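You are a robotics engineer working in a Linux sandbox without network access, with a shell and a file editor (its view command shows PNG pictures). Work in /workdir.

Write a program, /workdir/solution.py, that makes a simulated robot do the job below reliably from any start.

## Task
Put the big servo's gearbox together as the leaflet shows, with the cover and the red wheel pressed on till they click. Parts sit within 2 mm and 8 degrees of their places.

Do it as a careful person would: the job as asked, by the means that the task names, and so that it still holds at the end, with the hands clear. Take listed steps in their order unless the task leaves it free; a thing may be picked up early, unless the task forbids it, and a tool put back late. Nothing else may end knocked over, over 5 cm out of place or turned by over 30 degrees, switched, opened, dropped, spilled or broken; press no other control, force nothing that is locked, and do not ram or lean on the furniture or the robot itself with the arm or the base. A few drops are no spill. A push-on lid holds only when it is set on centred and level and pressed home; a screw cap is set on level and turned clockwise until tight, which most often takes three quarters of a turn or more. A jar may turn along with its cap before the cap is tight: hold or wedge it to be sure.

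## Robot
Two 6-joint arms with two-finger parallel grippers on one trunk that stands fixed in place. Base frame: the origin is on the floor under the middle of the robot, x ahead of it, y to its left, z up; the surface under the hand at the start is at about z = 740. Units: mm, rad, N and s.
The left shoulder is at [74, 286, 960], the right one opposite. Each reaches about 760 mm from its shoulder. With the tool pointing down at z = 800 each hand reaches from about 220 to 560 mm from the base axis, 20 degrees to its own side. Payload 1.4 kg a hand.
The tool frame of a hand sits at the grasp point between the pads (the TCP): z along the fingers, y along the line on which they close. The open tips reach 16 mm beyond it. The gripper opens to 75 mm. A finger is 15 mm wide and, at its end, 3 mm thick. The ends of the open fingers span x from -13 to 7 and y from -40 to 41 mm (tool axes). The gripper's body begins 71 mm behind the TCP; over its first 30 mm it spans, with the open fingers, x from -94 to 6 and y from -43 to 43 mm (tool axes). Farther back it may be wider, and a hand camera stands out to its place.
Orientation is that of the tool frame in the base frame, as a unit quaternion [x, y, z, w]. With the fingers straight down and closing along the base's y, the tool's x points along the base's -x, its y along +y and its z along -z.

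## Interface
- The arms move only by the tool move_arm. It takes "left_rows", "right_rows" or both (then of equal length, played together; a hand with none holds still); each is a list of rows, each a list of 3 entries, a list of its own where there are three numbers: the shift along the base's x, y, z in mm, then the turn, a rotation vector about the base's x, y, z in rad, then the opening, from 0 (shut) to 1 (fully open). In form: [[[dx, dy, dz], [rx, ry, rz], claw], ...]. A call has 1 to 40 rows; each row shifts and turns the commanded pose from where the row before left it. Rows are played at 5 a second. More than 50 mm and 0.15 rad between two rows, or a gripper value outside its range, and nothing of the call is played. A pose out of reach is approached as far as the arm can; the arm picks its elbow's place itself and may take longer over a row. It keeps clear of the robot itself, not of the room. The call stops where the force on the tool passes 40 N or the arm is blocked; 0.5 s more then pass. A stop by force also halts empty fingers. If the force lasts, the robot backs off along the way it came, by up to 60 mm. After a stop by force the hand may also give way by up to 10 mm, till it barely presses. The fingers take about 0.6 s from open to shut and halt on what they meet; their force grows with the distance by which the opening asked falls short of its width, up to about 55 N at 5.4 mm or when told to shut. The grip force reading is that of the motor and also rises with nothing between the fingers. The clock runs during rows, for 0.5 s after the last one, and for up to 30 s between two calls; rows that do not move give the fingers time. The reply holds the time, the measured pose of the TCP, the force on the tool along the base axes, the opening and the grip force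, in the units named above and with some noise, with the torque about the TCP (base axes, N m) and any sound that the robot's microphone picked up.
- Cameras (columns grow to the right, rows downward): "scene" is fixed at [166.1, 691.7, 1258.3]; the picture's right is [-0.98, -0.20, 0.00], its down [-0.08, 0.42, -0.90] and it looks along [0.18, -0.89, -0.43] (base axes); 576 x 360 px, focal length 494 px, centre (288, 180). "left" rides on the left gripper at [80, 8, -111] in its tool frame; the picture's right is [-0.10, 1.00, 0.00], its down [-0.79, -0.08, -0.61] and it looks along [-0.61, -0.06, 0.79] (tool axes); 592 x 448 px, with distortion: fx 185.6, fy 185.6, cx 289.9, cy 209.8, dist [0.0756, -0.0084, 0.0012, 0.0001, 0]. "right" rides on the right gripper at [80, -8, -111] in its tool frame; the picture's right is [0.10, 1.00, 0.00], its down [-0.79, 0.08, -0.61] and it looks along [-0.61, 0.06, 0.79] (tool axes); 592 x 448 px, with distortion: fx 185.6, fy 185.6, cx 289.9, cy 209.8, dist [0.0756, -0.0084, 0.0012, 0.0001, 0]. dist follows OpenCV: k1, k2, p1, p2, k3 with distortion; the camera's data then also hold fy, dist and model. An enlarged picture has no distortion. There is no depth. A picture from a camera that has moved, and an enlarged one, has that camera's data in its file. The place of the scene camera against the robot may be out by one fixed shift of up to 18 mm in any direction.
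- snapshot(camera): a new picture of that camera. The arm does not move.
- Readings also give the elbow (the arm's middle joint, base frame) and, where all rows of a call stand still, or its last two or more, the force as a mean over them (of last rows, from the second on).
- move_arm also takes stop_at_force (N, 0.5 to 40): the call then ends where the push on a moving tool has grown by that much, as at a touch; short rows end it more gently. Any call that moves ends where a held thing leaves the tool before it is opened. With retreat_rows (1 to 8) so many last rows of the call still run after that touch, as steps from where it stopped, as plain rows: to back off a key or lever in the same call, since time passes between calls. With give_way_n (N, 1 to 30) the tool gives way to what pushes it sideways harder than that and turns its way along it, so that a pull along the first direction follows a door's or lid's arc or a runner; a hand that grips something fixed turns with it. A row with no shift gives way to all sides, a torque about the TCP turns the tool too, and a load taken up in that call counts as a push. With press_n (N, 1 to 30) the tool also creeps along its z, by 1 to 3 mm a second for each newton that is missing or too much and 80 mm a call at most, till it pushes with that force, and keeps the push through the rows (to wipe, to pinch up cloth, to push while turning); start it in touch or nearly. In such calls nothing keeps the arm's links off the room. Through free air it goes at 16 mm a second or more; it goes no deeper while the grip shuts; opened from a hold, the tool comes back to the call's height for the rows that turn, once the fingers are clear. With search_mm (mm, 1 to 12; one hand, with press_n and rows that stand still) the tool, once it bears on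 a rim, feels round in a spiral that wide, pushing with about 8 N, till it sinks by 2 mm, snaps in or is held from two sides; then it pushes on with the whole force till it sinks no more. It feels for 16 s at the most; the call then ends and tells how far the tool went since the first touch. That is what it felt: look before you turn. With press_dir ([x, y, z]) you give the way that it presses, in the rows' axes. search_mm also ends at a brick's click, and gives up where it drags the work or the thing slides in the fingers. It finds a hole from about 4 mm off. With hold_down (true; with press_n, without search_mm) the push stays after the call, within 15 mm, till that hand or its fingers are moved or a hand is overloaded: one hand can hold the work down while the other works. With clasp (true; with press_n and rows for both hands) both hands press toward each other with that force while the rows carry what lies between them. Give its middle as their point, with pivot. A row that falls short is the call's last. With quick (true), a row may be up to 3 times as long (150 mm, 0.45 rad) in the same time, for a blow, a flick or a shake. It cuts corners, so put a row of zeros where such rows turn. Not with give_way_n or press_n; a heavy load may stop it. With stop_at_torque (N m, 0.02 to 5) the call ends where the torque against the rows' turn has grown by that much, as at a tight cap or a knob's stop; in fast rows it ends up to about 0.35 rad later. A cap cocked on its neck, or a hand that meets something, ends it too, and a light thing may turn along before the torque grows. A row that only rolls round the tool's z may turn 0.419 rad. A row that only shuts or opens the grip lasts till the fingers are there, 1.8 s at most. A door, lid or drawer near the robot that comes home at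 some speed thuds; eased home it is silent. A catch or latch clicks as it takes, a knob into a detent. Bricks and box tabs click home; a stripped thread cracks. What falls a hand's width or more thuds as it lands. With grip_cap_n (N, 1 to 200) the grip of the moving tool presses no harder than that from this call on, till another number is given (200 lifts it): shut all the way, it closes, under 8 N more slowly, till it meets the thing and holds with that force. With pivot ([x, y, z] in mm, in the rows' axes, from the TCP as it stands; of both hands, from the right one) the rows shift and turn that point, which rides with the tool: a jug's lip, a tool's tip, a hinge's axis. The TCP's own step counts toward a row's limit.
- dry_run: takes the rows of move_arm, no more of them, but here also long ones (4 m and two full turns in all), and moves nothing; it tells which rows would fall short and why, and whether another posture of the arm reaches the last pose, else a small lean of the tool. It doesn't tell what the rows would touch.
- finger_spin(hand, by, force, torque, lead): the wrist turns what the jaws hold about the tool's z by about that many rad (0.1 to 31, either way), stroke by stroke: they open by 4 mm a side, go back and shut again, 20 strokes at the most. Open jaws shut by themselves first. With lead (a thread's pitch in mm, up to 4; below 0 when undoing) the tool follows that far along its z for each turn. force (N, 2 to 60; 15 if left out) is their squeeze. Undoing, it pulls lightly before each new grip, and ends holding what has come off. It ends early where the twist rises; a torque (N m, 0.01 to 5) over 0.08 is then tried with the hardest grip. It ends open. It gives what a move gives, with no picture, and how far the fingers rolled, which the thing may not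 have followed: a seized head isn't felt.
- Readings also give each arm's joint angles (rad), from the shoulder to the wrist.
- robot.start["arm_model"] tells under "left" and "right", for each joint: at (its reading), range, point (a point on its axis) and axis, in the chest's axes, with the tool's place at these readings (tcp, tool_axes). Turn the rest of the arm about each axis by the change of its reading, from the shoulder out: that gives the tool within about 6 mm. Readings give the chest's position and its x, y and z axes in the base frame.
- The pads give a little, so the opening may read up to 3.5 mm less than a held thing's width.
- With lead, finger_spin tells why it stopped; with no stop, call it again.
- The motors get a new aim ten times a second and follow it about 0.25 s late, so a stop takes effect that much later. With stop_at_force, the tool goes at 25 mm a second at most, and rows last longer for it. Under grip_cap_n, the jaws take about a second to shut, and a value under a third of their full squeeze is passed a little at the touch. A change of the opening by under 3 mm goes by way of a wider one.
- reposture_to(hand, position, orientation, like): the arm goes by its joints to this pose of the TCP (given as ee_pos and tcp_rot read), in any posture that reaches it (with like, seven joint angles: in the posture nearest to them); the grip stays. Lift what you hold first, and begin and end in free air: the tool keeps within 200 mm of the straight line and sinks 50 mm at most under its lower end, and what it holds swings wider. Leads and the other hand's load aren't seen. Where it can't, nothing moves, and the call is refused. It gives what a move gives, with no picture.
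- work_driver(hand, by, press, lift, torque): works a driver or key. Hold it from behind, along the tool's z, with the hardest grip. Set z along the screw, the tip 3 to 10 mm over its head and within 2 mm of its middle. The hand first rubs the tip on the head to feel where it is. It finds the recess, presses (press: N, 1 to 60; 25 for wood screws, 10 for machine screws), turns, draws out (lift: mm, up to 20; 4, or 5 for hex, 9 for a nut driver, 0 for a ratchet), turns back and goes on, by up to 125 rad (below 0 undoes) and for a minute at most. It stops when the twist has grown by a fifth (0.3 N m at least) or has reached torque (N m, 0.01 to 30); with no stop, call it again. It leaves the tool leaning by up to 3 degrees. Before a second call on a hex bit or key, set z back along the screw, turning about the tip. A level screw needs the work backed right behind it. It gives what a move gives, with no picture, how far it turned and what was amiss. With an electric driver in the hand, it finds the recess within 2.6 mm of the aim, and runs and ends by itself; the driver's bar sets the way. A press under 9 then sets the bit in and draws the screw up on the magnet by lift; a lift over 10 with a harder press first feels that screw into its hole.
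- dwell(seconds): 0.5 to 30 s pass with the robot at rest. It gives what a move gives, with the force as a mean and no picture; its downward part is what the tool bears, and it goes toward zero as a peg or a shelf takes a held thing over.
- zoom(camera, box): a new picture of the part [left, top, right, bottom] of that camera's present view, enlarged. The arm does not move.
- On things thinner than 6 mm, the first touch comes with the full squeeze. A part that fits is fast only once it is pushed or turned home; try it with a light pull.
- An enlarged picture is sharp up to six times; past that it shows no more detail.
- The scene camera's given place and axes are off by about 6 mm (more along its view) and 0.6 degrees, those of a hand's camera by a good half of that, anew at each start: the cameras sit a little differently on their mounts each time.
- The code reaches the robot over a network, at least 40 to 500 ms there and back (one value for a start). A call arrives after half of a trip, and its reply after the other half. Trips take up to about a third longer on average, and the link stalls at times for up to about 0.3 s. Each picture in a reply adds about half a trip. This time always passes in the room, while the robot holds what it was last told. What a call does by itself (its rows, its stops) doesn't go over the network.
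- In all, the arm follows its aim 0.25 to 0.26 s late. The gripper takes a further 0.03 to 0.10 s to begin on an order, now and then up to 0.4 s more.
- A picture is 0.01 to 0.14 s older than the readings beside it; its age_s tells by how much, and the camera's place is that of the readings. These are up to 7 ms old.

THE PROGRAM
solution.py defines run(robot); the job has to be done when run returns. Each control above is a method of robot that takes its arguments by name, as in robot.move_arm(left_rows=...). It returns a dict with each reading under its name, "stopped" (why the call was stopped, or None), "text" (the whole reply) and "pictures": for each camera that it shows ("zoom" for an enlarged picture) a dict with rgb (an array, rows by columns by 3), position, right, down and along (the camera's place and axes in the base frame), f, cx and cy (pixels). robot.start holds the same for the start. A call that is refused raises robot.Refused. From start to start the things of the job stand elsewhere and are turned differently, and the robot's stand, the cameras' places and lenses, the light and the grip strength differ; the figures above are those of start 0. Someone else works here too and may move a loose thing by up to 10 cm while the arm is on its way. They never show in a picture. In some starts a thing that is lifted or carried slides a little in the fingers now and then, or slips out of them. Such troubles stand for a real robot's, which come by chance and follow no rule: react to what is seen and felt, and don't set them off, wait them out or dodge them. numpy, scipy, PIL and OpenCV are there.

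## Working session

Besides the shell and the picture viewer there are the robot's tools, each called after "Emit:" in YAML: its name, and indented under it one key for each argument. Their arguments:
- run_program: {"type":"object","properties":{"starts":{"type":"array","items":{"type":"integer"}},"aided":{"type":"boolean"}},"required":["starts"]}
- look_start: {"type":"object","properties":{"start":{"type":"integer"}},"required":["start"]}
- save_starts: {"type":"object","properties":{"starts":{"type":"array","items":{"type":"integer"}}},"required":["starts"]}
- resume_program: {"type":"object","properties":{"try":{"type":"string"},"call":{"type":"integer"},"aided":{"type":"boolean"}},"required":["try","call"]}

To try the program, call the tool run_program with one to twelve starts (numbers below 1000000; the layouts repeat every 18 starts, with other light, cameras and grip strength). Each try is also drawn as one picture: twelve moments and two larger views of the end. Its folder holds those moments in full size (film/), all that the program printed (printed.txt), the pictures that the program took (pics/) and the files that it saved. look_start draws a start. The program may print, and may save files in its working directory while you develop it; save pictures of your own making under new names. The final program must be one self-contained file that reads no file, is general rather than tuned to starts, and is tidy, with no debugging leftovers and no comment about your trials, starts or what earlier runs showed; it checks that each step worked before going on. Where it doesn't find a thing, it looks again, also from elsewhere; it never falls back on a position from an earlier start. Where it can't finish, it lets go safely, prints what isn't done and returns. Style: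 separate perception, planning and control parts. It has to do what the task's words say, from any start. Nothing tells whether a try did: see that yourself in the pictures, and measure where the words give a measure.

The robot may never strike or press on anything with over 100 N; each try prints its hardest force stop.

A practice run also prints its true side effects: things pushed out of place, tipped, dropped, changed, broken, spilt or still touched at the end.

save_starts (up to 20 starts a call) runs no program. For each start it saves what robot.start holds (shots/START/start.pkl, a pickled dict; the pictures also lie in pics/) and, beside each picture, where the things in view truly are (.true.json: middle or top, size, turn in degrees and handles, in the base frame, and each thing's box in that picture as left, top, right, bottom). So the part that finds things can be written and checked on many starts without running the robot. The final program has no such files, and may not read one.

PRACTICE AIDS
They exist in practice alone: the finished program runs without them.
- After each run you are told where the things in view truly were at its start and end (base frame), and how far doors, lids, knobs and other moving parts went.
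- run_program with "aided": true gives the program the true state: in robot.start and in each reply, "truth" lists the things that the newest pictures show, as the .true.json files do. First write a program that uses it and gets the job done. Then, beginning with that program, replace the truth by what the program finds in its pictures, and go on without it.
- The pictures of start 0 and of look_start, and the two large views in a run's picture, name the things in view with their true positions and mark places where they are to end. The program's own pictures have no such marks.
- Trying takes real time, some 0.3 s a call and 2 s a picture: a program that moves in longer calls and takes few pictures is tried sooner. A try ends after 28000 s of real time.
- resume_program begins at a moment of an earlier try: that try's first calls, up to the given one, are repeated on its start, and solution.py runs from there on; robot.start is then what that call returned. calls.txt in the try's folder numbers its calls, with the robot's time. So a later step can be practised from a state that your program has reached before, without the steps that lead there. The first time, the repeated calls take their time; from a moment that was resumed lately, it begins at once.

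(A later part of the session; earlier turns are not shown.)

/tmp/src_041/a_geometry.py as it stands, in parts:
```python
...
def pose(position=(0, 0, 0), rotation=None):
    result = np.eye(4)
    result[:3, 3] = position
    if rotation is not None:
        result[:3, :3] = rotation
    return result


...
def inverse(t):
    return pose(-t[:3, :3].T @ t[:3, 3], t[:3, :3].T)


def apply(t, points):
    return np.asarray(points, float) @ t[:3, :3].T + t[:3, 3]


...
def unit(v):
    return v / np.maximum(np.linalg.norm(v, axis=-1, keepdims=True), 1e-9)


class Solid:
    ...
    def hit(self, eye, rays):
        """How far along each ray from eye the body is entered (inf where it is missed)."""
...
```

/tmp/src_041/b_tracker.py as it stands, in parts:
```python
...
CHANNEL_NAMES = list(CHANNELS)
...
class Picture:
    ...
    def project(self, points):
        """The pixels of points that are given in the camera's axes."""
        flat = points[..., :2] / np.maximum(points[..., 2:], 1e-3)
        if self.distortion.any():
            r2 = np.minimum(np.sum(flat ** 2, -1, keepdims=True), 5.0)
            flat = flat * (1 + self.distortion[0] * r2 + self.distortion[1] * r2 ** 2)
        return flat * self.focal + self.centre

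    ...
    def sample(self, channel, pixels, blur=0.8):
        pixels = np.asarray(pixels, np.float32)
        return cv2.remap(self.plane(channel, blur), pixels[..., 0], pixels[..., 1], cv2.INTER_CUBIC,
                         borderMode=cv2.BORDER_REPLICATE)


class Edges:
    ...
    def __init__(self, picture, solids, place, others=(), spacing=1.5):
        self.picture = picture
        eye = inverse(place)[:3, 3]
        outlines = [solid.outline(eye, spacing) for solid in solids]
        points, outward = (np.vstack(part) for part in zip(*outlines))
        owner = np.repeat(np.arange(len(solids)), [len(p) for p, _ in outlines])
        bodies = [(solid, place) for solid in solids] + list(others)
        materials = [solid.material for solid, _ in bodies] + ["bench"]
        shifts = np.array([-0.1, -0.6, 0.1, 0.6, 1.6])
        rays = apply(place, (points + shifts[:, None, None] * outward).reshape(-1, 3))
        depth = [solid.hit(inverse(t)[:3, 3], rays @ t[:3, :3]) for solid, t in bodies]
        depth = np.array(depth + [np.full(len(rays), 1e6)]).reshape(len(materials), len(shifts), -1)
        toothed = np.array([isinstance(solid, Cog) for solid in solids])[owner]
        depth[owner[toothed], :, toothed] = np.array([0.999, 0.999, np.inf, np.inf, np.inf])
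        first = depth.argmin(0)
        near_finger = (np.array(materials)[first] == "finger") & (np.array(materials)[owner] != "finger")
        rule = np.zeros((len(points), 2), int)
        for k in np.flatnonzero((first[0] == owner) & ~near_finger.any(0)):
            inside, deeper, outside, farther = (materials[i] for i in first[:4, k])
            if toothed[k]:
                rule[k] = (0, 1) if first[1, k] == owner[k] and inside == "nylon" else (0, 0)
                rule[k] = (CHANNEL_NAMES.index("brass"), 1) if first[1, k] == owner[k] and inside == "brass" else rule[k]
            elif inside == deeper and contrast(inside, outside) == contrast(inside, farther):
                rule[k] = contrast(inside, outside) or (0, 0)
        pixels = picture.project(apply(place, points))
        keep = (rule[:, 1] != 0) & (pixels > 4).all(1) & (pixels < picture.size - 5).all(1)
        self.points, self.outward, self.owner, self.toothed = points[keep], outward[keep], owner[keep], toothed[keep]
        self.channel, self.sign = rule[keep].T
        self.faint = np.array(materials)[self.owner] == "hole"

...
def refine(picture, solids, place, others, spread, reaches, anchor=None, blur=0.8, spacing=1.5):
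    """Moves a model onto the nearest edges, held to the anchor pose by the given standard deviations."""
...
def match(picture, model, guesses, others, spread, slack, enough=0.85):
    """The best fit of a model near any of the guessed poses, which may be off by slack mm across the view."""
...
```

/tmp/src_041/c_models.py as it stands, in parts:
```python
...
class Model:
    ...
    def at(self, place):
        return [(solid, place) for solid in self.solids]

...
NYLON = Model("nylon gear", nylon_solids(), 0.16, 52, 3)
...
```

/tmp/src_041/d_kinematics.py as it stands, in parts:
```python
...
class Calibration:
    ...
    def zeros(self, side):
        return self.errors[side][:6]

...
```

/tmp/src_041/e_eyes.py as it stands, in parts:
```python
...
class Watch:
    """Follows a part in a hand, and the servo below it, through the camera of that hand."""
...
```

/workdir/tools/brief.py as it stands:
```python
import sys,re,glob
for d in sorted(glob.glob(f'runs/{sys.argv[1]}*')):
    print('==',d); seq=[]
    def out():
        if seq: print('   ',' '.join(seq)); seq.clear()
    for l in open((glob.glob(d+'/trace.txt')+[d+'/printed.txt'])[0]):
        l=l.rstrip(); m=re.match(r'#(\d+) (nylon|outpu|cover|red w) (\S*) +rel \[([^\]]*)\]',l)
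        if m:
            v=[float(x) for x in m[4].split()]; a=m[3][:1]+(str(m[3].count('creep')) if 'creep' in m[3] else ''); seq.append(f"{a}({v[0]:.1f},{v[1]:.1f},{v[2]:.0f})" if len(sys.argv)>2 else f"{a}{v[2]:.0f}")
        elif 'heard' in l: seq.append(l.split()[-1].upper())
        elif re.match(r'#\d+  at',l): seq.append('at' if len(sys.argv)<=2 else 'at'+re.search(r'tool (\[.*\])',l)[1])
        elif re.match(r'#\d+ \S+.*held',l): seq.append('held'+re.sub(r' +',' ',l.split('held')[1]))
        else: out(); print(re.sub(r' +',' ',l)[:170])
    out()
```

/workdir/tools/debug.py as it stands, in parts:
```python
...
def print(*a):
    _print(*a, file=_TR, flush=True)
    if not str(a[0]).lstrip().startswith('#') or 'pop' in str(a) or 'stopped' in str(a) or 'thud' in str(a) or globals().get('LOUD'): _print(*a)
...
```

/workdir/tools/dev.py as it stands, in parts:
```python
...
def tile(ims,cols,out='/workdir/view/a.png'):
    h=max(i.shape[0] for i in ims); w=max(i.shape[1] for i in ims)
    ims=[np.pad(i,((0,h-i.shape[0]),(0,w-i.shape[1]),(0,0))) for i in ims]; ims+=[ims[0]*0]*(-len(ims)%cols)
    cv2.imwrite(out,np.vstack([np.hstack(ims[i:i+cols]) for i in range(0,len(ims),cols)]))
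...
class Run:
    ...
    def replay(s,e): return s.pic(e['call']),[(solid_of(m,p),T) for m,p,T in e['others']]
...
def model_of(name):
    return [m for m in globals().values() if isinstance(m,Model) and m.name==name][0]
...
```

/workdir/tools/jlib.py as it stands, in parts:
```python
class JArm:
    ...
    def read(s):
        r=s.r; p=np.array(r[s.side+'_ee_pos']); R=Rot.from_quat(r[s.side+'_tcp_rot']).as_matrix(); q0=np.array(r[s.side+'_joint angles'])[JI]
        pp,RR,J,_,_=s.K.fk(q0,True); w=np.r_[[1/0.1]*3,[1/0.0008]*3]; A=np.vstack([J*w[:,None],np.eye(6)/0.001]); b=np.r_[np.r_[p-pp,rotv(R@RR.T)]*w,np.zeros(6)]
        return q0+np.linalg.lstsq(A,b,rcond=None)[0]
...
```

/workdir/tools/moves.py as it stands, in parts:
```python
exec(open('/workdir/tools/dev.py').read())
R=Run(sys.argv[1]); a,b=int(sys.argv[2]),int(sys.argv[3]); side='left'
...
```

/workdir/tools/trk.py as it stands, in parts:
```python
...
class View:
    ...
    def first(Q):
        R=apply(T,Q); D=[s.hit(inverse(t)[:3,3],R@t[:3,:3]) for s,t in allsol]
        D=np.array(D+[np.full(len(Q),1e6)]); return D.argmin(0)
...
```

View /workdir/view/a.png

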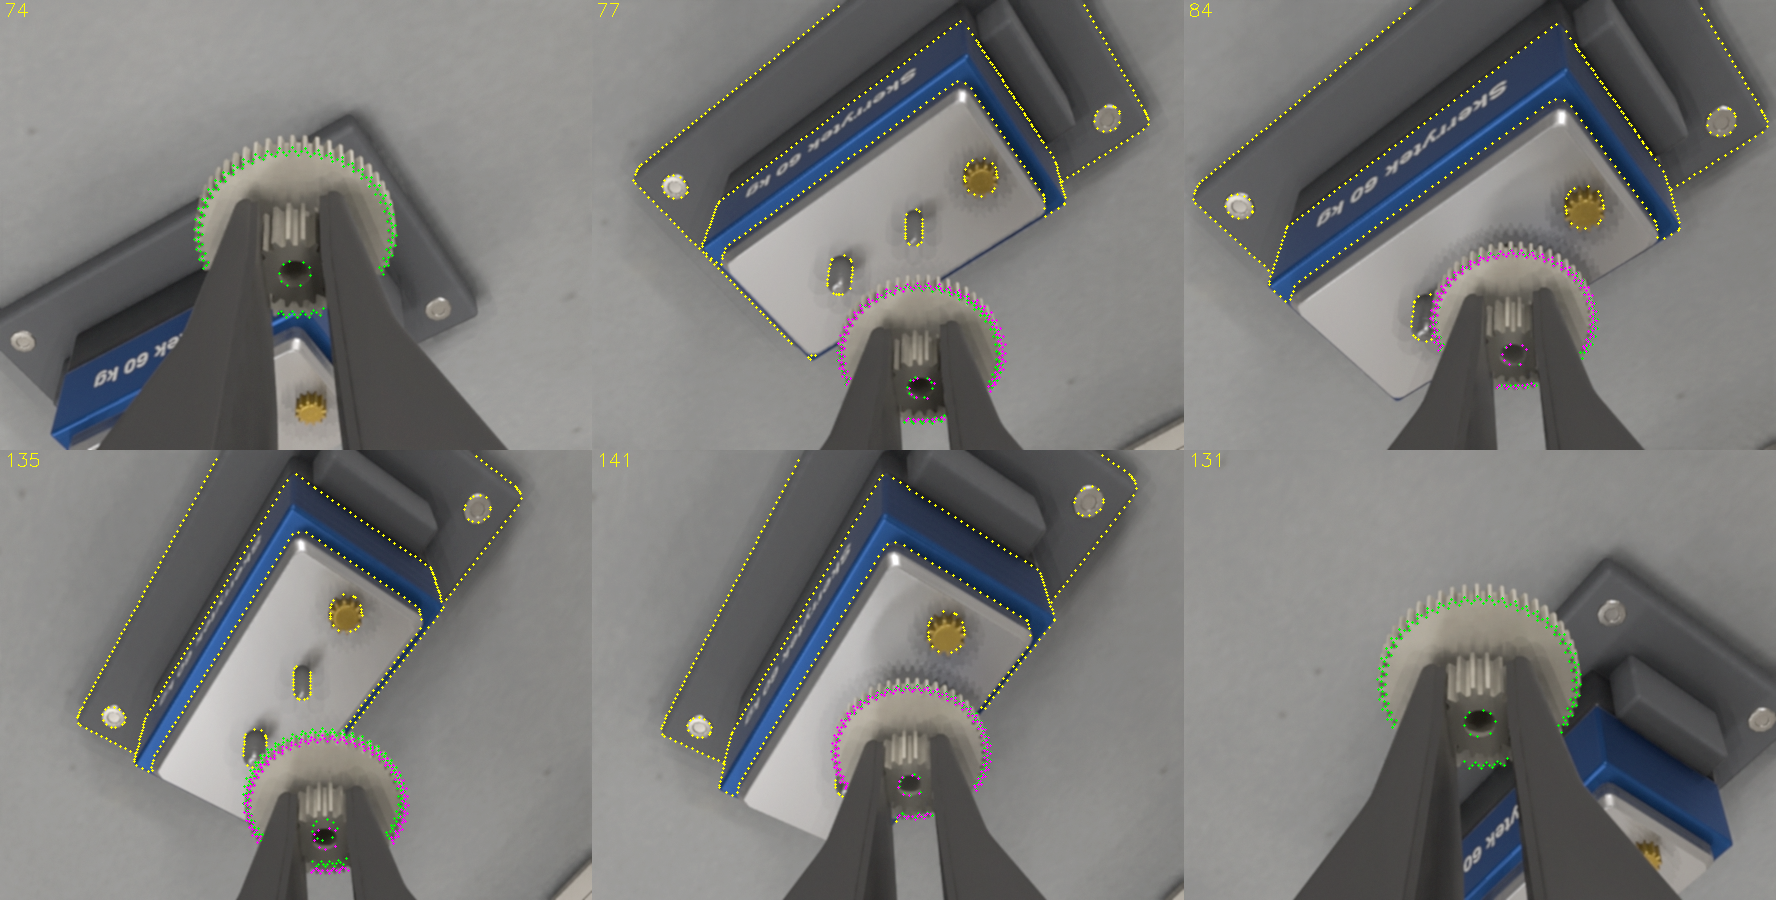

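```bash
cd /workdir && for r in 038 041 042; do python3 tools/brief.py $r | grep -A1 "PLAN cover" | grep "held.* g" | sed 's/.*w 3[0-9.]* //' | sed 's/ c[0-9]*//g' ; done | cut -c1-150; grep "cover.*rel" runs/042_start103/trace.txt | cut -c1-150; for p in nylon output; do for r in 038 041 042; do python3 tools/brief.py $r | grep -A1 "PLAN $p" | grep "held.* g" | sed 's/.*w [0-9.]* //' | sed 's/ c[0-9]*//g;s/ g[0-9]* g[0-9]* g/ g/' ; done | cut -c1-150 | tr '\n' '|'; echo; done
```

```text
0.99 g99 g79 g70 e54 e53 e53 w53 e53 w53 e53 w53 e53 w53 e53 w48 SNAP
1.00 g95 g81 g68 e53 e53 w49 e46 SNAP
0.97 g105 g79 g69 e53 e53 w53 e53 w50 SNAP e46
0.88 g96 g80 g69 e53 e53 w51 e51 SNAP w45
0.98 g95 g80 g70 e54 e53 e53 w53 e53 w53 e53 w53 e53 w51 SNAP e45
0.94 g97 g80 g66 e53 e53 w53 e53 w53 e53 w53 e53 w53 e53 w53 e53 g77 g70 e53 e50 SNAP e45
0.96 g97 g81 g69 e54 e54 w54 e54 w50 e47 SNAP
0.91 g98 g78 g72 e53 e54 w48 e47 SNAP
0.91 g98 g81 g70 e53 e53 w53 e53 w53 e53 w53 e53 w53 e53 w53 e53 g73 g66 e58 e53 e53 w51 SNAP e45
0.99 g96 g80 g70 e52 SNAP e45
0.94 g91 g77 g71 e54 e54 w49 SNAP e46
0.98 g99 g81 g71 e53 e53 w53 e53 w51 SNAP e46
0.92 g99 g81 g69 e53 e53 w48 SNAP e46
0.90 g99 g80 g70 e53 e53 w47 SNAP
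0.92 g100 g81 g73 e53 e53 w49 SNAP e45
0.97 g85 g75 g67 e54 e53 w50 SNAP e46
0.96 g97 g80 g69 e54 e53 w53 e53 w53 e53 w53 e53 w53 e53 w53 e53 g75 g70 e60 e60 g77 g69 e53 e53 w47 SNAP
0.92 g94 g79 g67 e53 e53 w50 e46 SNAP
0.95 g98 g79 g70 e53 e53 w50 SNAP e45
0.97 g98 g79 g69 e53 e53 w51 e51 w46 SNAP
0.98 g98 g81 g73 e55 e53 e53 w47 SNAP
0.94 g99 g82 g70 e53 e53 w51 SNAP e46
0.94 g96 g80 g69 e54 e53 w53 e53 w49 e47 SNAP
0.93 g96 g79 g68 e53 e53 w52 e52 w52 e52 w46 SNAP
0.97 g98 g78 g69 e53 e53 w49 SNAP e46
#215 cover go           rel [ 0.02  0.79 96.92] tilt [ 1.8 -1.8] yaw 0.3 F 0 held [  2.78   0.34 -23.69] [-1.1 -0.7] w 37.5 0.95 0.97
#218 cover go           rel [ 1.08 -0.72 80.11] tilt [ 1.9 -2.1] yaw 0.1 F 1 held [  2.81   0.34 -23.72] [-1.2 -0.7] w 37.5 0.99 0.96
#221 cover go           rel [ 2.15 -2.94 68.53] tilt [ 1.7 -2. ] yaw 0.1 F 0 held [  2.81   0.34 -23.72] [-1.2 -0.7] w 37.5 0.98 0.99
#224 cover creep,creep  rel [ 2.08 -3.97 68.63] tilt [ 1.8 -2.3] yaw 0.1 F 0 held [  2.81   0.33 -23.71] [-1.2 -0.7] w 37.5 0.97 0.97
#226 cover ease         rel [-1.32  0.87 53.56] tilt [ 0.3 -0.5] yaw 0.3 F 3 held [  2.79   0.43 -23.71] [-1.2 -0.8] w 37.5 0.77 0.98
#228 cover ease         rel [-0.86  0.37 52.92] tilt [ 0.2 -0.6] yaw 0.6 F 6 held [  2.7    0.48 -23.76] [-1.2 -0.7] w 37.5 0.76 0.97
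#230 cover wiggle       rel [-1.6  -0.75 53.02] tilt [-0.  -0.7] yaw 1.1 F 2 held [  2.77   0.52 -23.71] [-1.2 -0.7] w 37.5 0.71 1.00
#232 cover ease         rel [-1.61 -0.62 52.96] tilt [-0.1 -0.7] yaw 1.0 F 6 held [  2.77   0.5  -23.71] [-1.2 -0.7] w 37.5 0.74 0.96
#234 cover wiggle       rel [-1.16 -0.56 52.94] tilt [-0.2 -0.6] yaw 0.8 F 7 held [  2.8    0.47 -23.7 ] [-1.2 -0.7] w 37.5 0.68 0.98
#236 cover ease         rel [-1.24 -0.61 52.84] tilt [-0.3 -0.6] yaw 0.8 F 6 held [  2.78   0.47 -23.71] [-1.2 -0.8] w 37.5 0.69 1.00
#238 cover wiggle       rel [-1.23 -0.89 52.96] tilt [-0.5 -0.8] yaw 1.1 F 5 held [  2.78   0.49 -23.71] [-1.2 -0.7] w 37.5 0.67 0.87 0.99
#240 cover ease         rel [-1.37 -0.67 52.83] tilt [-0.5 -0.7] yaw 1.3 F 6 held [  2.77   0.51 -23.71] [-1.2 -0.7] w 37.5 0.68 0.86 0.98
#242 cover wiggle       rel [-0.98 -0.4  52.78] tilt [-0.5 -0.5] yaw 0.9 F 5 held [  2.69   0.47 -23.77] [-1.3 -0.7] w 37.5 0.77 1.00
#244 cover ease         rel [-0.98 -0.51 52.77] tilt [-0.7 -0.5] yaw 1.0 F 7 held [  2.69   0.48 -23.78] [-1.3 -0.7] w 37.5 0.77 0.98
#246 cover wiggle       rel [-1.61 -0.41 52.8 ] tilt [-0.9 -0.5] yaw 1.0 F 8 held [  2.78   0.47 -23.71] [-1.2 -0.7] w 37.5 0.76 1.00
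#248 cover ease         rel [-1.71 -0.58 52.79] tilt [-1.  -0.6] yaw 0.5 F 7 held [  2.77   0.3  -23.72] [-1.2 -0.7] w 37.5 0.88 0.99
#251 cover go           rel [-1.4  -0.74 74.9 ] tilt [-0.8 -0.2] yaw 0.5 F -2 held [  3.09   0.45 -24.08] [-1. -1.] w 37.5 0.95 0.99
#254 cover go           rel [ 3.54 -3.74 69.74] tilt [ 1.4 -2.2] yaw -0.0 F -0 held [  3.1    0.41 -24.08] [-1. -1.] w 37.5 0.97 0.99
#256 cover creep        rel [ 3.18 -3.79 69.68] tilt [ 1.1 -2.2] yaw -0.0 F -2 held [  3.1    0.41 -24.08] [-1. -1.] w 37.5 0.97 0.97
#258 cover ease         rel [ 2.16 -2.13 60.24] tilt [ 0.2 -1.2] yaw -0.2 F 3 held [  3.07   0.55 -24.1 ] [-1. -1.] w 37.5 0.97 0.98
#260 cover ease         rel [ 2.01 -2.06 60.02] tilt [ 0.2 -1. ] yaw -0.2 F 5 held [  3.09   0.56 -24.07] [-1.  -1.1] w 37.5 0.98 0.97
#263 cover go           rel [ 2.29 -2.99 77.31] tilt [-0.1 -0.9] yaw -0.0 F -1 held [  2.99   0.43 -23.93] [-1.1 -1. ] w 37.5 0.96 0.97
#266 cover go           rel [ 4.14 -3.69 68.51] tilt [ 1.3 -2. ] yaw -0.0 F -0 held [  2.99   0.42 -23.95] [-1.1 -1. ] w 37.5 0.97 0.99
#270 cover creep,creep,creep rel [ 3.65 -4.02 70.31] tilt [ 0.9 -2. ] yaw 0.3 F -1 held [  2.99   0.56 -23.93] [-1.1 -1.1] w 37.5 0.96 0.97
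#272 cover ease         rel [-0.31  1.34 52.6 ] tilt [-0.8 -0.1] yaw 0.1 F 2 held [  2.88   0.52 -23.99] [-1.1 -1.1] w 37.5 0.82 0.98
#274 cover ease         rel [-0.41  1.1  52.56] tilt [-0.9 -0.2] yaw -0.1 F 4 held [  2.89   0.51 -23.99] [-1.1 -1.1] w 37.5 0.83 0.98
#276 cover wiggle       rel [-0.13  0.48 47.31] tilt [-0.9  0.1] yaw 0.2 F 1 held [  2.94   0.54 -23.93] [-1.1 -1.1] w 37.5 0.92 0.93
0.77 g69 e58 e51|0.81 g68 e58 e51|0.79 g69 e59 e51|0.70 g68 e57 e51|0.83 g71 e59 e51|0.70 g70 e59 e52|0.58 g68 e55 e51|0.76 g71 e57 e51|0.76 g72 e58 e51|0.66 g68 e63 e63 g70 g63 e63 e63 g71 g70 e64 e63 g72 g62 g73 g70 e63 e63 g72 g63 e63 e63 g70 g69 e63 e63 g70|0.78 g68 e55 e51|0.76 g70 e60 e51|0.83 g67 e58 e51|0.76 g69 e57 e52|0.78 g69 e57 e51|0.64 g68 e58 e52|0.79 g71 e60 e52|0.81 g71 e59 e51|0.81 g70 e56 e51|0.80 g66 e57 e51|0.72 g69 e55 e51|0.80 g69 e57 e51|0.68 g67 e57 e51|0.82 g70 e61 e57 e51|0.73 g70 e59 e51|0.66 g69 e64 e64|0.74 g69|0.68 g70 e64 e64 g74 g71 e56 e52|0.71 g69 e58 e52|0.78 g69 e57 e51|
0.91 g68 e55 e51|0.90 g68 e58 e51|0.90 g67 e57 e51|0.94 g65 e58 e52|0.91 g68 e55 e51|0.82 g66 e53|0.93 g68 e58 e51|0.81 g68 e57 e51|0.95 g70 e57 e51|0.91 g67 e59 e52|0.83 g68 e57 e51|0.93 g66 e57 e51|0.83 g67 e56 e51|0.91 g68 e54 e52|0.93 g68 e59 e51|0.93 g69 e57 e52|0.91 g71 e57 e51|0.89 g67 e55 e51|0.93 g65 e56 e51|0.80 g67 e54 e51|0.85 g68 e54 e51|0.92 g68 e58 e52|0.88 g71 e59 e54 e51|0.85 g68 e57 e51|0.83 g66 e55 e52|0.89 g68 e60 e51|0.91 g66 e56 e51|
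```

```bash
cd /workdir && cat > tools/t_nylon.py <<'E'
exec(open('/workdir/tools/dev.py').read())
# replays firm in-hand nylon fits (anchored on the first look in the hand) and loose ones
for d in sys.argv[1:]:
    R=Run(d); ref=None; out=[]
    for e in R.M:
        if e['model']!='nylon gear': continue
        if tuple(e['spread'])==Watch.LOOSE and not any(m=='deck' for m,_,_ in e['others']): ref=e['place']
        if tuple(e['spread'])==Watch.FIRM and ref is not None:
            pic,oth=R.replay(e)
            f=match(pic,NYLON,[ref],oth,Watch.FIRM,1.5,0.72)
            ray=unit(ref[:3,3]); l=match(pic,NYLON,[pose(ray*k)@ref for k in(0,3,-3)],oth,Watch.LOOSE,8,0.8)
            dd=(l.place-ref)[:3,3]; df=(f.place-ref)[:3,3]
            out.append(f"{f.share:.2f}/{f.count}/{np.linalg.norm(df):.1f} {l.share:.2f}({dd@ray:.1f},{np.linalg.norm(np.cross(dd,ray)):.1f})".replace('0.','.'))
    print(d,' | '.join(out[:9]))
E
export OMP_NUM_THREADS=1; D="042_start109 042_start104 042_start106 042_start110 038_start50 041_start50 038_start60 042_start101"
python3 tools/t_nylon.py $D > /tmp/n0 &
sleep 3; python3 - <<'E'
def sub(f,a,b,n=1):
    f=f if '/' in f else 'src/'+f
    s=open(f).read(); assert s.count(a)>=1,(f,a); assert n!=1 or s.count(a)==1,(f,a,s.count(a)); open(f,'w').write(s.replace(a,b))
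sub('b_tracker.py','''            if toothed[k]:
                rule[k] = (0, 1) if first[1, k] == owner[k] and inside == "nylon" else (0, 0)
                rule[k] = (CHANNEL_NAMES.index("brass"), 1) if first[1, k] == owner[k] and inside == "brass" else rule[k]
''','''            if toothed[k]:
                outshone = inside == "nylon" and outside == "deck" and far_side[k] and behind[k] > 8
                if first[1, k] == owner[k] and not outshone:
                    rule[k] = CHANNEL_NAMES.index("light" if inside == "nylon" else "brass"), 1
''')
sub('b_tracker.py','''        rule = np.zeros((len(points), 2), int)
''','''        behind = (depth[:, 2].min(0) - 1) * np.linalg.norm(points - eye, axis=1)
        far_side = np.sum(unit(points[:, :2]) * unit((eye - points)[:, :2]), 1) < 0.2
        rule = np.zeros((len(points), 2), int)
''')
E
python3 tools/t_nylon.py $D > /tmp/n1; wait; paste -d'\n' /tmp/n0 /tmp/n1
```

```text
042_start109 .51/164/.1 .63(-2.3,.5) | .52/168/1.6 .54(-.3,1.6) | .49/168/1.4 .57(.5,1.3) | .50/165/1.5 .59(.1,1.3) | .50/167/1.4 .58(-1.6,1.3) | .54/169/1.5 .59(.6,1.3) | .53/165/1.4 .61(-.0,1.3) | .43/172/1.5 .57(-2.7,.6) | .42/168/.6 .55(-2.2,.5)
042_start109 .49/154/.1 .65(-2.3,.5) | .50/153/1.7 .55(-.4,1.6) | .51/162/1.5 .55(.3,1.3) | .50/155/1.5 .61(-.1,1.2) | .54/160/1.6 .57(.6,1.2) | .53/151/1.5 .59(-.9,1.3) | .54/148/1.5 .60(-1.2,1.3) | .43/147/1.6 .53(-3.1,.6) | .44/142/1.6 .54(-2.7,.5)
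042_start104 .72/159/.0 .72(-.3,.0) | .82/159/.0 .81(-.3,.0) | .84/159/.0 .84(-.2,.0) | .82/159/.0 .83(-.3,.0) | .97/159/.0 .97(-.2,.0) | .96/159/.0 .97(-.3,.0)
042_start104 .72/159/.0 .72(-.3,.0) | .82/159/.0 .81(-.3,.0) | .84/146/.0 .82(-.2,.0) | .82/146/.0 .82(-.4,.0) | .95/99/.0 .98(-.2,.1) | .96/159/.0 .97(-.3,.0)
042_start106 .63/161/.0 .65(-3.0,.5) | .69/161/.0 .68(.0,.0) | .76/161/.0 .75(.0,.0) | .81/161/.0 .81(-.2,.0) | .92/159/.0 .91(-.1,.0)
042_start106 .62/155/.0 .64(-2.8,.5) | .67/145/.0 .67(-1.7,.5) | .74/152/.0 .74(-.0,.0) | .74/115/.0 .77(-.1,.1) | .92/159/.0 .91(-.1,.0)
042_start110 .82/153/.0 .85(.7,.1) | .86/153/.1 .90(.8,.1) | .89/153/.0 .91(.8,.1) | .96/151/.1 .97(.8,.1) | .99/148/.1 .98(.8,.1)
042_start110 .82/153/.0 .85(.7,.1) | .86/153/.1 .90(.8,.1) | .89/153/.0 .91(.8,.1) | .96/125/.1 .96(.7,.1) | .99/148/.1 .98(.8,.1)
038_start50 .74/164/.0 .75(.1,.1) | .76/164/.0 .78(-.1,.1) | .77/164/.0 .78(-.4,.1) | .80/164/.0 .80(-.3,.1) | .91/164/.1 .89(-.3,.1) | .98/164/.1 .99(-.1,.1)
038_start50 .74/164/.0 .75(.1,.1) | .77/159/.0 .77(-.1,.1) | .76/157/.0 .76(-.3,.1) | .79/155/.0 .79(-.4,.1) | .91/112/.0 .90(-.5,.1) | .98/164/.1 .99(-.1,.1)
041_start50 .70/162/.0 .70(-.3,.0) | .70/163/.1 .70(.2,.0) | .71/163/.1 .71(-.1,.0) | .74/163/.1 .75(-.1,.0) | .79/161/.0 .80(-.0,.0) | .88/161/.0 .89(-.1,.0)
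041_start50 .70/162/.0 .70(-.3,.0) | .70/162/.1 .69(-.4,.1) | .70/151/.1 .69(-.2,.1) | .72/147/.1 .74(-.5,.1) | .77/131/.0 .77(-.2,.0) | .88/161/.0 .89(-.1,.0)
038_start60 .57/173/.0 .58(-.3,.0) | .56/173/.0 .57(-.6,.1) | .65/173/.0 .64(-.2,.1) | .64/173/.0 .65(.5,.0) | .64/173/.1 .66(-.2,.1) | .65/173/.1 .66(.3,.0) | .61/173/.2 .65(.5,.1) | .62/174/.2 .62(-.6,.1) | .61/173/.0 .63(.9,.1)
038_start60 .57/173/.0 .58(-.3,.0) | .56/173/.0 .57(-.6,.1) | .65/173/.0 .64(-.2,.1) | .64/173/.0 .65(.5,.0) | .64/173/.1 .66(-.2,.1) | .65/173/.1 .66(.3,.0) | .61/173/.2 .65(.5,.1) | .62/174/.2 .62(-.6,.1) | .61/173/.0 .63(.9,.1)
042_start101 .77/151/.0 .80(-.4,.0) | .81/151/.0 .81(-.4,.0) | .79/151/.0 .81(-.5,.0) | .79/151/.0 .80(-.6,.1) | .84/151/.0 .81(-.3,.1) | .89/151/.0 .89(-.2,.1) | .96/152/.0 .97(-.2,.1)
042_start101 .77/151/.0 .80(-.4,.0) | .81/151/.0 .81(-.4,.0) | .79/151/.0 .81(-.5,.0) | .79/151/.0 .80(-.6,.1) | .84/151/.0 .81(-.3,.1) | .89/133/.0 .89(-.2,.1) | .96/152/.0 .97(-.2,.1)
```

```bash
cd /workdir && cp /tmp/src_041/b_tracker.py src/ && python3 - <<'E'
exec(open('tools/dev.py').read())
ims=[]
for d,cs in(('042_start109',(74,77,84,135)),('042_start106',None),('041_start50',None)):
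    R=Run(d)
    M=[e for e in R.M if e['model']=='nylon gear' and tuple(e['spread']) in(Watch.LOOSE,Watch.FIRM)]
    cs=cs or sorted({e['call'] for e in M})[:4]
    for c in cs:
        e=[e for e in M if e['call']==c][-1]; p=R.pic(c); u=p.project(apply(e['place'],[[0,0,5]]))[0]; s=440/(36*p.focal/e['place'][2,3])
        A=np.array([[s,0,220-s*u[0]],[0,s,220-s*u[1]]]); ims.append(cv2.warpAffine(p.rgb[:,:,::-1].astype(np.uint8),A,(440,400),flags=cv2.INTER_CUBIC))
tile(ims,4)
E
```

```text
(no output)
```

View /workdir/view/a.png

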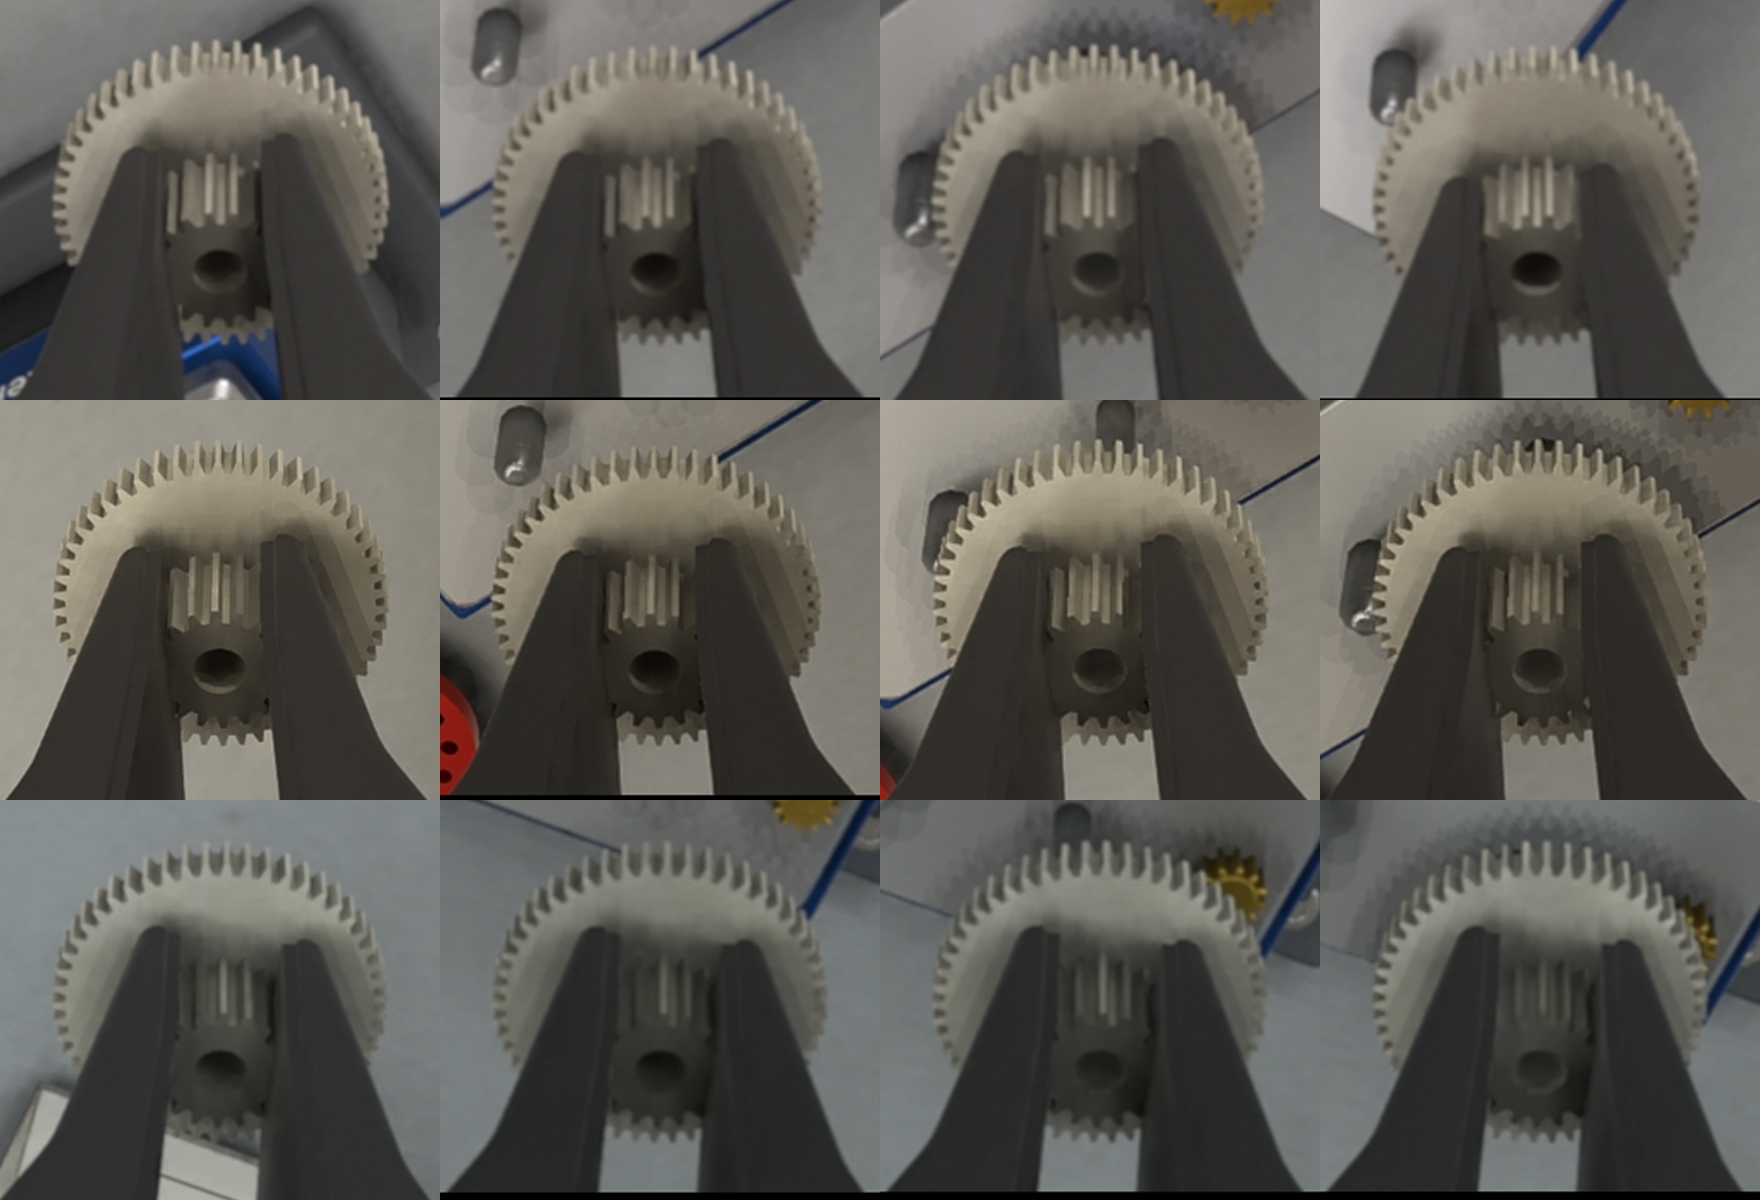

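```bash
cd /workdir && cat > tools/t_like.py <<'E'
exec(open('/workdir/tools/dev.py').read())
class Likeness:
    STEP, REACH = 0.2, 8
    def __init__(self, picture, model, place, hiding):
        centre = apply(place, [0, 0, model.height / 2])
        span = np.arange(-model.radius - 4, model.radius + 4, self.STEP * model.radius / 14)
        self.points = centre + np.dstack([*np.meshgrid(span, span), np.zeros((len(span),) * 2)])
        rays = self.points.reshape(-1, 3)
        part, other = (np.min([solid.hit(inverse(t)[:3, 3], rays @ t[:3, :3]) for solid, t in bodies], 0).reshape(len(span), -1) for bodies in (model.at(place), hiding))
        inner = np.s_[self.REACH:-self.REACH, self.REACH:-self.REACH]
        self.mask = cv2.erode((part < other).astype(np.uint8), np.ones((3, 3))) * cv2.erode((part < other).astype(np.uint8) | np.isinf(other), np.ones((9, 9)))
        self.mask = self.mask[inner]
        self.template = self.detail(picture)[inner]
    def detail(self, picture):
        patch = np.log(picture.sample(0, picture.project(self.points)) + 10)
        detail = cv2.GaussianBlur(patch, (0, 0), 1) - cv2.GaussianBlur(patch, (0, 0), 3)
        return detail / np.sqrt(cv2.GaussianBlur(detail ** 2, (0, 0), 4) + 0.015 ** 2)
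    def scores(self, picture):
        return cv2.matchTemplate(self.detail(picture), self.template, cv2.TM_CCORR_NORMED, mask=self.mask)
import time
for d in sys.argv[2:]:
  R=Run(d)
  for name in sys.argv[1].split(','):
    L=None; out=[]; M=model_of(name)
    for e in R.M:
        if e['model']!=name: continue
        if tuple(e['spread'])==Watch.LOOSE and not any(m=='deck' for m,_,_ in e['others']):
            pic,oth=R.replay(e); t=time.time(); L=Likeness(pic,M,e['place'],oth); ref=e['place']; out.append('REF')
        if tuple(e['spread'])==Watch.FIRM and L is not None:
            S=L.scores(R.pic(e['call'])); v,u=np.unravel_index(S.argmax(),S.shape); far=np.hypot(*np.mgrid[-8:9,-8:9])>3.5
            f=refine(R.pic(e['call']),M.solids,ref,R.replay(e)[1],Watch.FIRM,[3,2],spacing=M.spacing)
            out.append((f"{S[8,8]:.2f}/{S[far].max():.2f}"+(f"({u-8},{v-8})" if (u,v)!=(8,8) else '')+f" s{f.share:.2f}").replace('0.','.'))
    print(d[-8:],name[:5],'|'.join(out[:26]))
E
export OMP_NUM_THREADS=1; python3 tools/t_like.py "nylon gear" 042_start109 042_start104 042_start106 042_start110 038_start50 041_start50 038_start60 042_start101 042_start100 042_start102 & python3 tools/t_like.py "output gear,cover,red wheel" 042_start109 042_start104 042_start106 042_start103 > /tmp/n1; wait; cat /tmp/n1
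```

```text
start109 nylon REF|.78/.36 s.54|.82/.38 s.55|.81/.37 s.60|.79/.35 s.56|.79/.36 s.60|.79/.35 s.64|.79/.35 s.61|REF|.73/.33 s.55|.72/.29 s.58|.74/.31 s.59|.71/.29 s.64|REF|.88/.41 s.57|.84/.39 s.56|.81/.38 s.58|.81/.37 s.59|.82/.38 s.57|.81/.36 s.58|.81/.37 s.61|.82/.39 s.55|.82/.38 s.58|.80/.36 s.66|.68/.35 s.79
start104 nylon REF|.72/.31 s.72|.67/.30 s.82|.64/.29 s.84|.65/.27 s.84|.62/.32 s.97|.55/.28 s.97
start106 nylon REF|.83/.34 s.61|.83/.31 s.68|.79/.31 s.76|.74/.23 s.80|.69/.26 s.92
start110 nylon REF|.71/.35 s.84|.62/.36(-1,0) s.90|.60/.35(-1,0) s.89|.55/.31(-1,0) s.95|.51/.31(-1,0) s.99
_start50 nylon REF|.75/.29 s.75|.74/.31 s.76|.70/.30 s.77|.73/.31 s.80|.68/.32 s.90|.58/.29(-1,0) s.98
_start50 nylon REF|.86/.35 s.70|.80/.36 s.69|.76/.35 s.71|.76/.34 s.74|.74/.37 s.80|.71/.34 s.89
_start60 nylon REF|.72/.51 s.57|.68/.50 s.55|.67/.49 s.65|.71/.51 s.64|.71/.50 s.65|.71/.51 s.64|.69/.50 s.62|.69/.48 s.62|.71/.50 s.60|.65/.47 s.59|.64/.46 s.62|.68/.47 s.61|.65/.45 s.59|.69/.50 s.60|.64/.47 s.60|.64/.47 s.60|.66/.50 s.63|.66/.49 s.61|.63/.47 s.58|.65/.48 s.62|.64/.49 s.62|.63/.48(1,0) s.63|.64/.51(1,0) s.61|.63/.47 s.62|.65/.52(1,0) s.60
start101 nylon REF|.81/.31 s.77|.78/.32 s.79|.77/.33 s.79|.75/.32 s.79|.77/.33 s.83|.74/.33 s.90|.74/.34 s.96
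start100 nylon REF|.71/.38 s.76|.75/.40 s.76|.79/.41 s.79|.80/.39 s.79|.84/.40 s.81|.80/.39 s.92
start102 nylon REF|.84/.36 s.78|.82/.35 s.82|.79/.34 s.81|.77/.33 s.84|.80/.34 s.92|.77/.35 s.95
start109 outpu REF|.58/.31 s.74|.58/.32 s.76|.54/.31 s.76|.53/.31 s.78|.54/.31 s.74|.47/.26 s.86|.42/.26 s.84
start109 cover REF|REF|.67/.20 s.95|.67/.20 s.92|.64/.22 s.96|.64/.19 s.88|.65/.19 s.91|.55/.19 s.92|.54/.19 s.73|.55/.19 s.75|.52/.18(0,1) s.72|.54/.23(0,1) s.82|.50/.22(0,1) s.87
start109 red w REF|.88/.44 s.96|.71/.28 s.98|.75/.32 s.99|.71/.32 s.99|.73/.34 s1.00
start104 outpu REF|.83/.43 s.88|.82/.45 s.92|.72/.42 s.89|.59/.33 s.85|.56/.33 s.84
start104 cover REF|.69/.33 s.90|.71/.34 s.80|.71/.37 s.80|.70/.34 s.79|.58/.24 s.65|.59/.23 s.76|.59/.23 s.69|.60/.26 s.65
start104 red w REF|.72/.31 s.93|.70/.35 s.95|.64/.39(1,0) s.93|.66/.35(1,0) s.96|.65/.37(1,0) s.96|.54/.28(1,0) s.88|.54/.29(1,0) s.83|.53/.22 s.69|REF|.77/.39 s.95|.82/.38 s.96|.91/.44 s.97|.90/.43 s.98|.86/.41 s.98|.82/.43 s1.00
start106 outpu REF|.75/.32 s.85|.74/.36 s.87|.65/.33 s.87|.64/.32 s.88|.65/.34 s.85|.65/.33 s.86|.61/.32 s.84|.54/.29(0,-1) s.80
start106 cover REF|.72/.40 s.93|.71/.40 s.97|.65/.36 s.93|.63/.38 s.93|.59/.32(1,0) s.92|.60/.32(1,0) s.79|.61/.34(1,0) s.95|.61/.33(1,0) s.96|.57/.28 s.95
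start106 red w REF|.69/.24 s.83|.65/.29 s.89|.58/.27 s.93|.56/.27 s.94|.53/.28 s.90|.48/.23 s.90|.50/.23 s.89|.47/.24 s.87
start103 outpu REF|.61/.39 s.87|.66/.37 s.89|.59/.34 s.89|.56/.33 s.90|.57/.34 s.85|.56/.34 s.93|.49/.29 s.89|.47/.27 s.88
start103 cover REF|REF|.76/.36 s.96|.74/.38 s.99|.67/.35 s.97|.66/.38 s.98|.66/.32 s.77|.64/.30 s.79|.65/.34 s.77|.65/.34(1,0) s.78|.64/.33 s.76|.64/.33 s.77|.65/.33 s.77|.64/.33 s.76|.63/.32 s.77|.63/.32 s.78|.64/.32 s.82|.64/.32 s.87|.69/.40 s.98|.70/.40 s.99|.68/.36 s.98|.68/.35 s.91|.68/.40 s.98|.70/.41 s.98|.65/.31 s.80|.66/.31 s.82
start103 red w REF|.74/.27 s.91|.67/.29 s.94|.58/.26 s.97|.60/.26 s.97|.61/.28 s.95|.59/.28 s.96|.59/.27 s.96|.59/.29 s.95|.61/.26 s.95|.60/.27 s.96|.60/.26 s.95|.48/.22 s.87
```

```bash
cd /workdir && ls && wc -l src/*.py && cat tools/build.sh && diff -r src /tmp/src_041 && echo same
```

```text
exp
pics
runs
shots
solution.py
src
start0
tools
view
  167 src/a_geometry.py
  212 src/b_tracker.py
  124 src/c_models.py
  133 src/d_kinematics.py
  147 src/e_eyes.py
  290 src/f_arm.py
  163 src/g_search.py
  128 src/h_planner.py
  120 src/i_fitter.py
  290 src/j_job.py
 1774 total
#!/bin/bash
# build.sh exp1.py [exp2.py ...] [state.pkl] -> development build;  build.sh final -> final build
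cd /workdir
if [ "$1" = final ]; then cat src/[a-y]_*.py > solution.py; else
cat src/[a-y]_*.py tools/debug.py > solution.py
for f in "$@"; do case $f in *.py) cat $f >> solution.py;; *.pkl) python3 -c "import zlib,base64;print('_STATE=',base64.b64encode(zlib.compress(open('$f','rb').read())))" >> solution.py;; esac; done
fi
python3 -c "import ast;ast.parse(open('solution.py').read())" && wc -l solution.py
same
```

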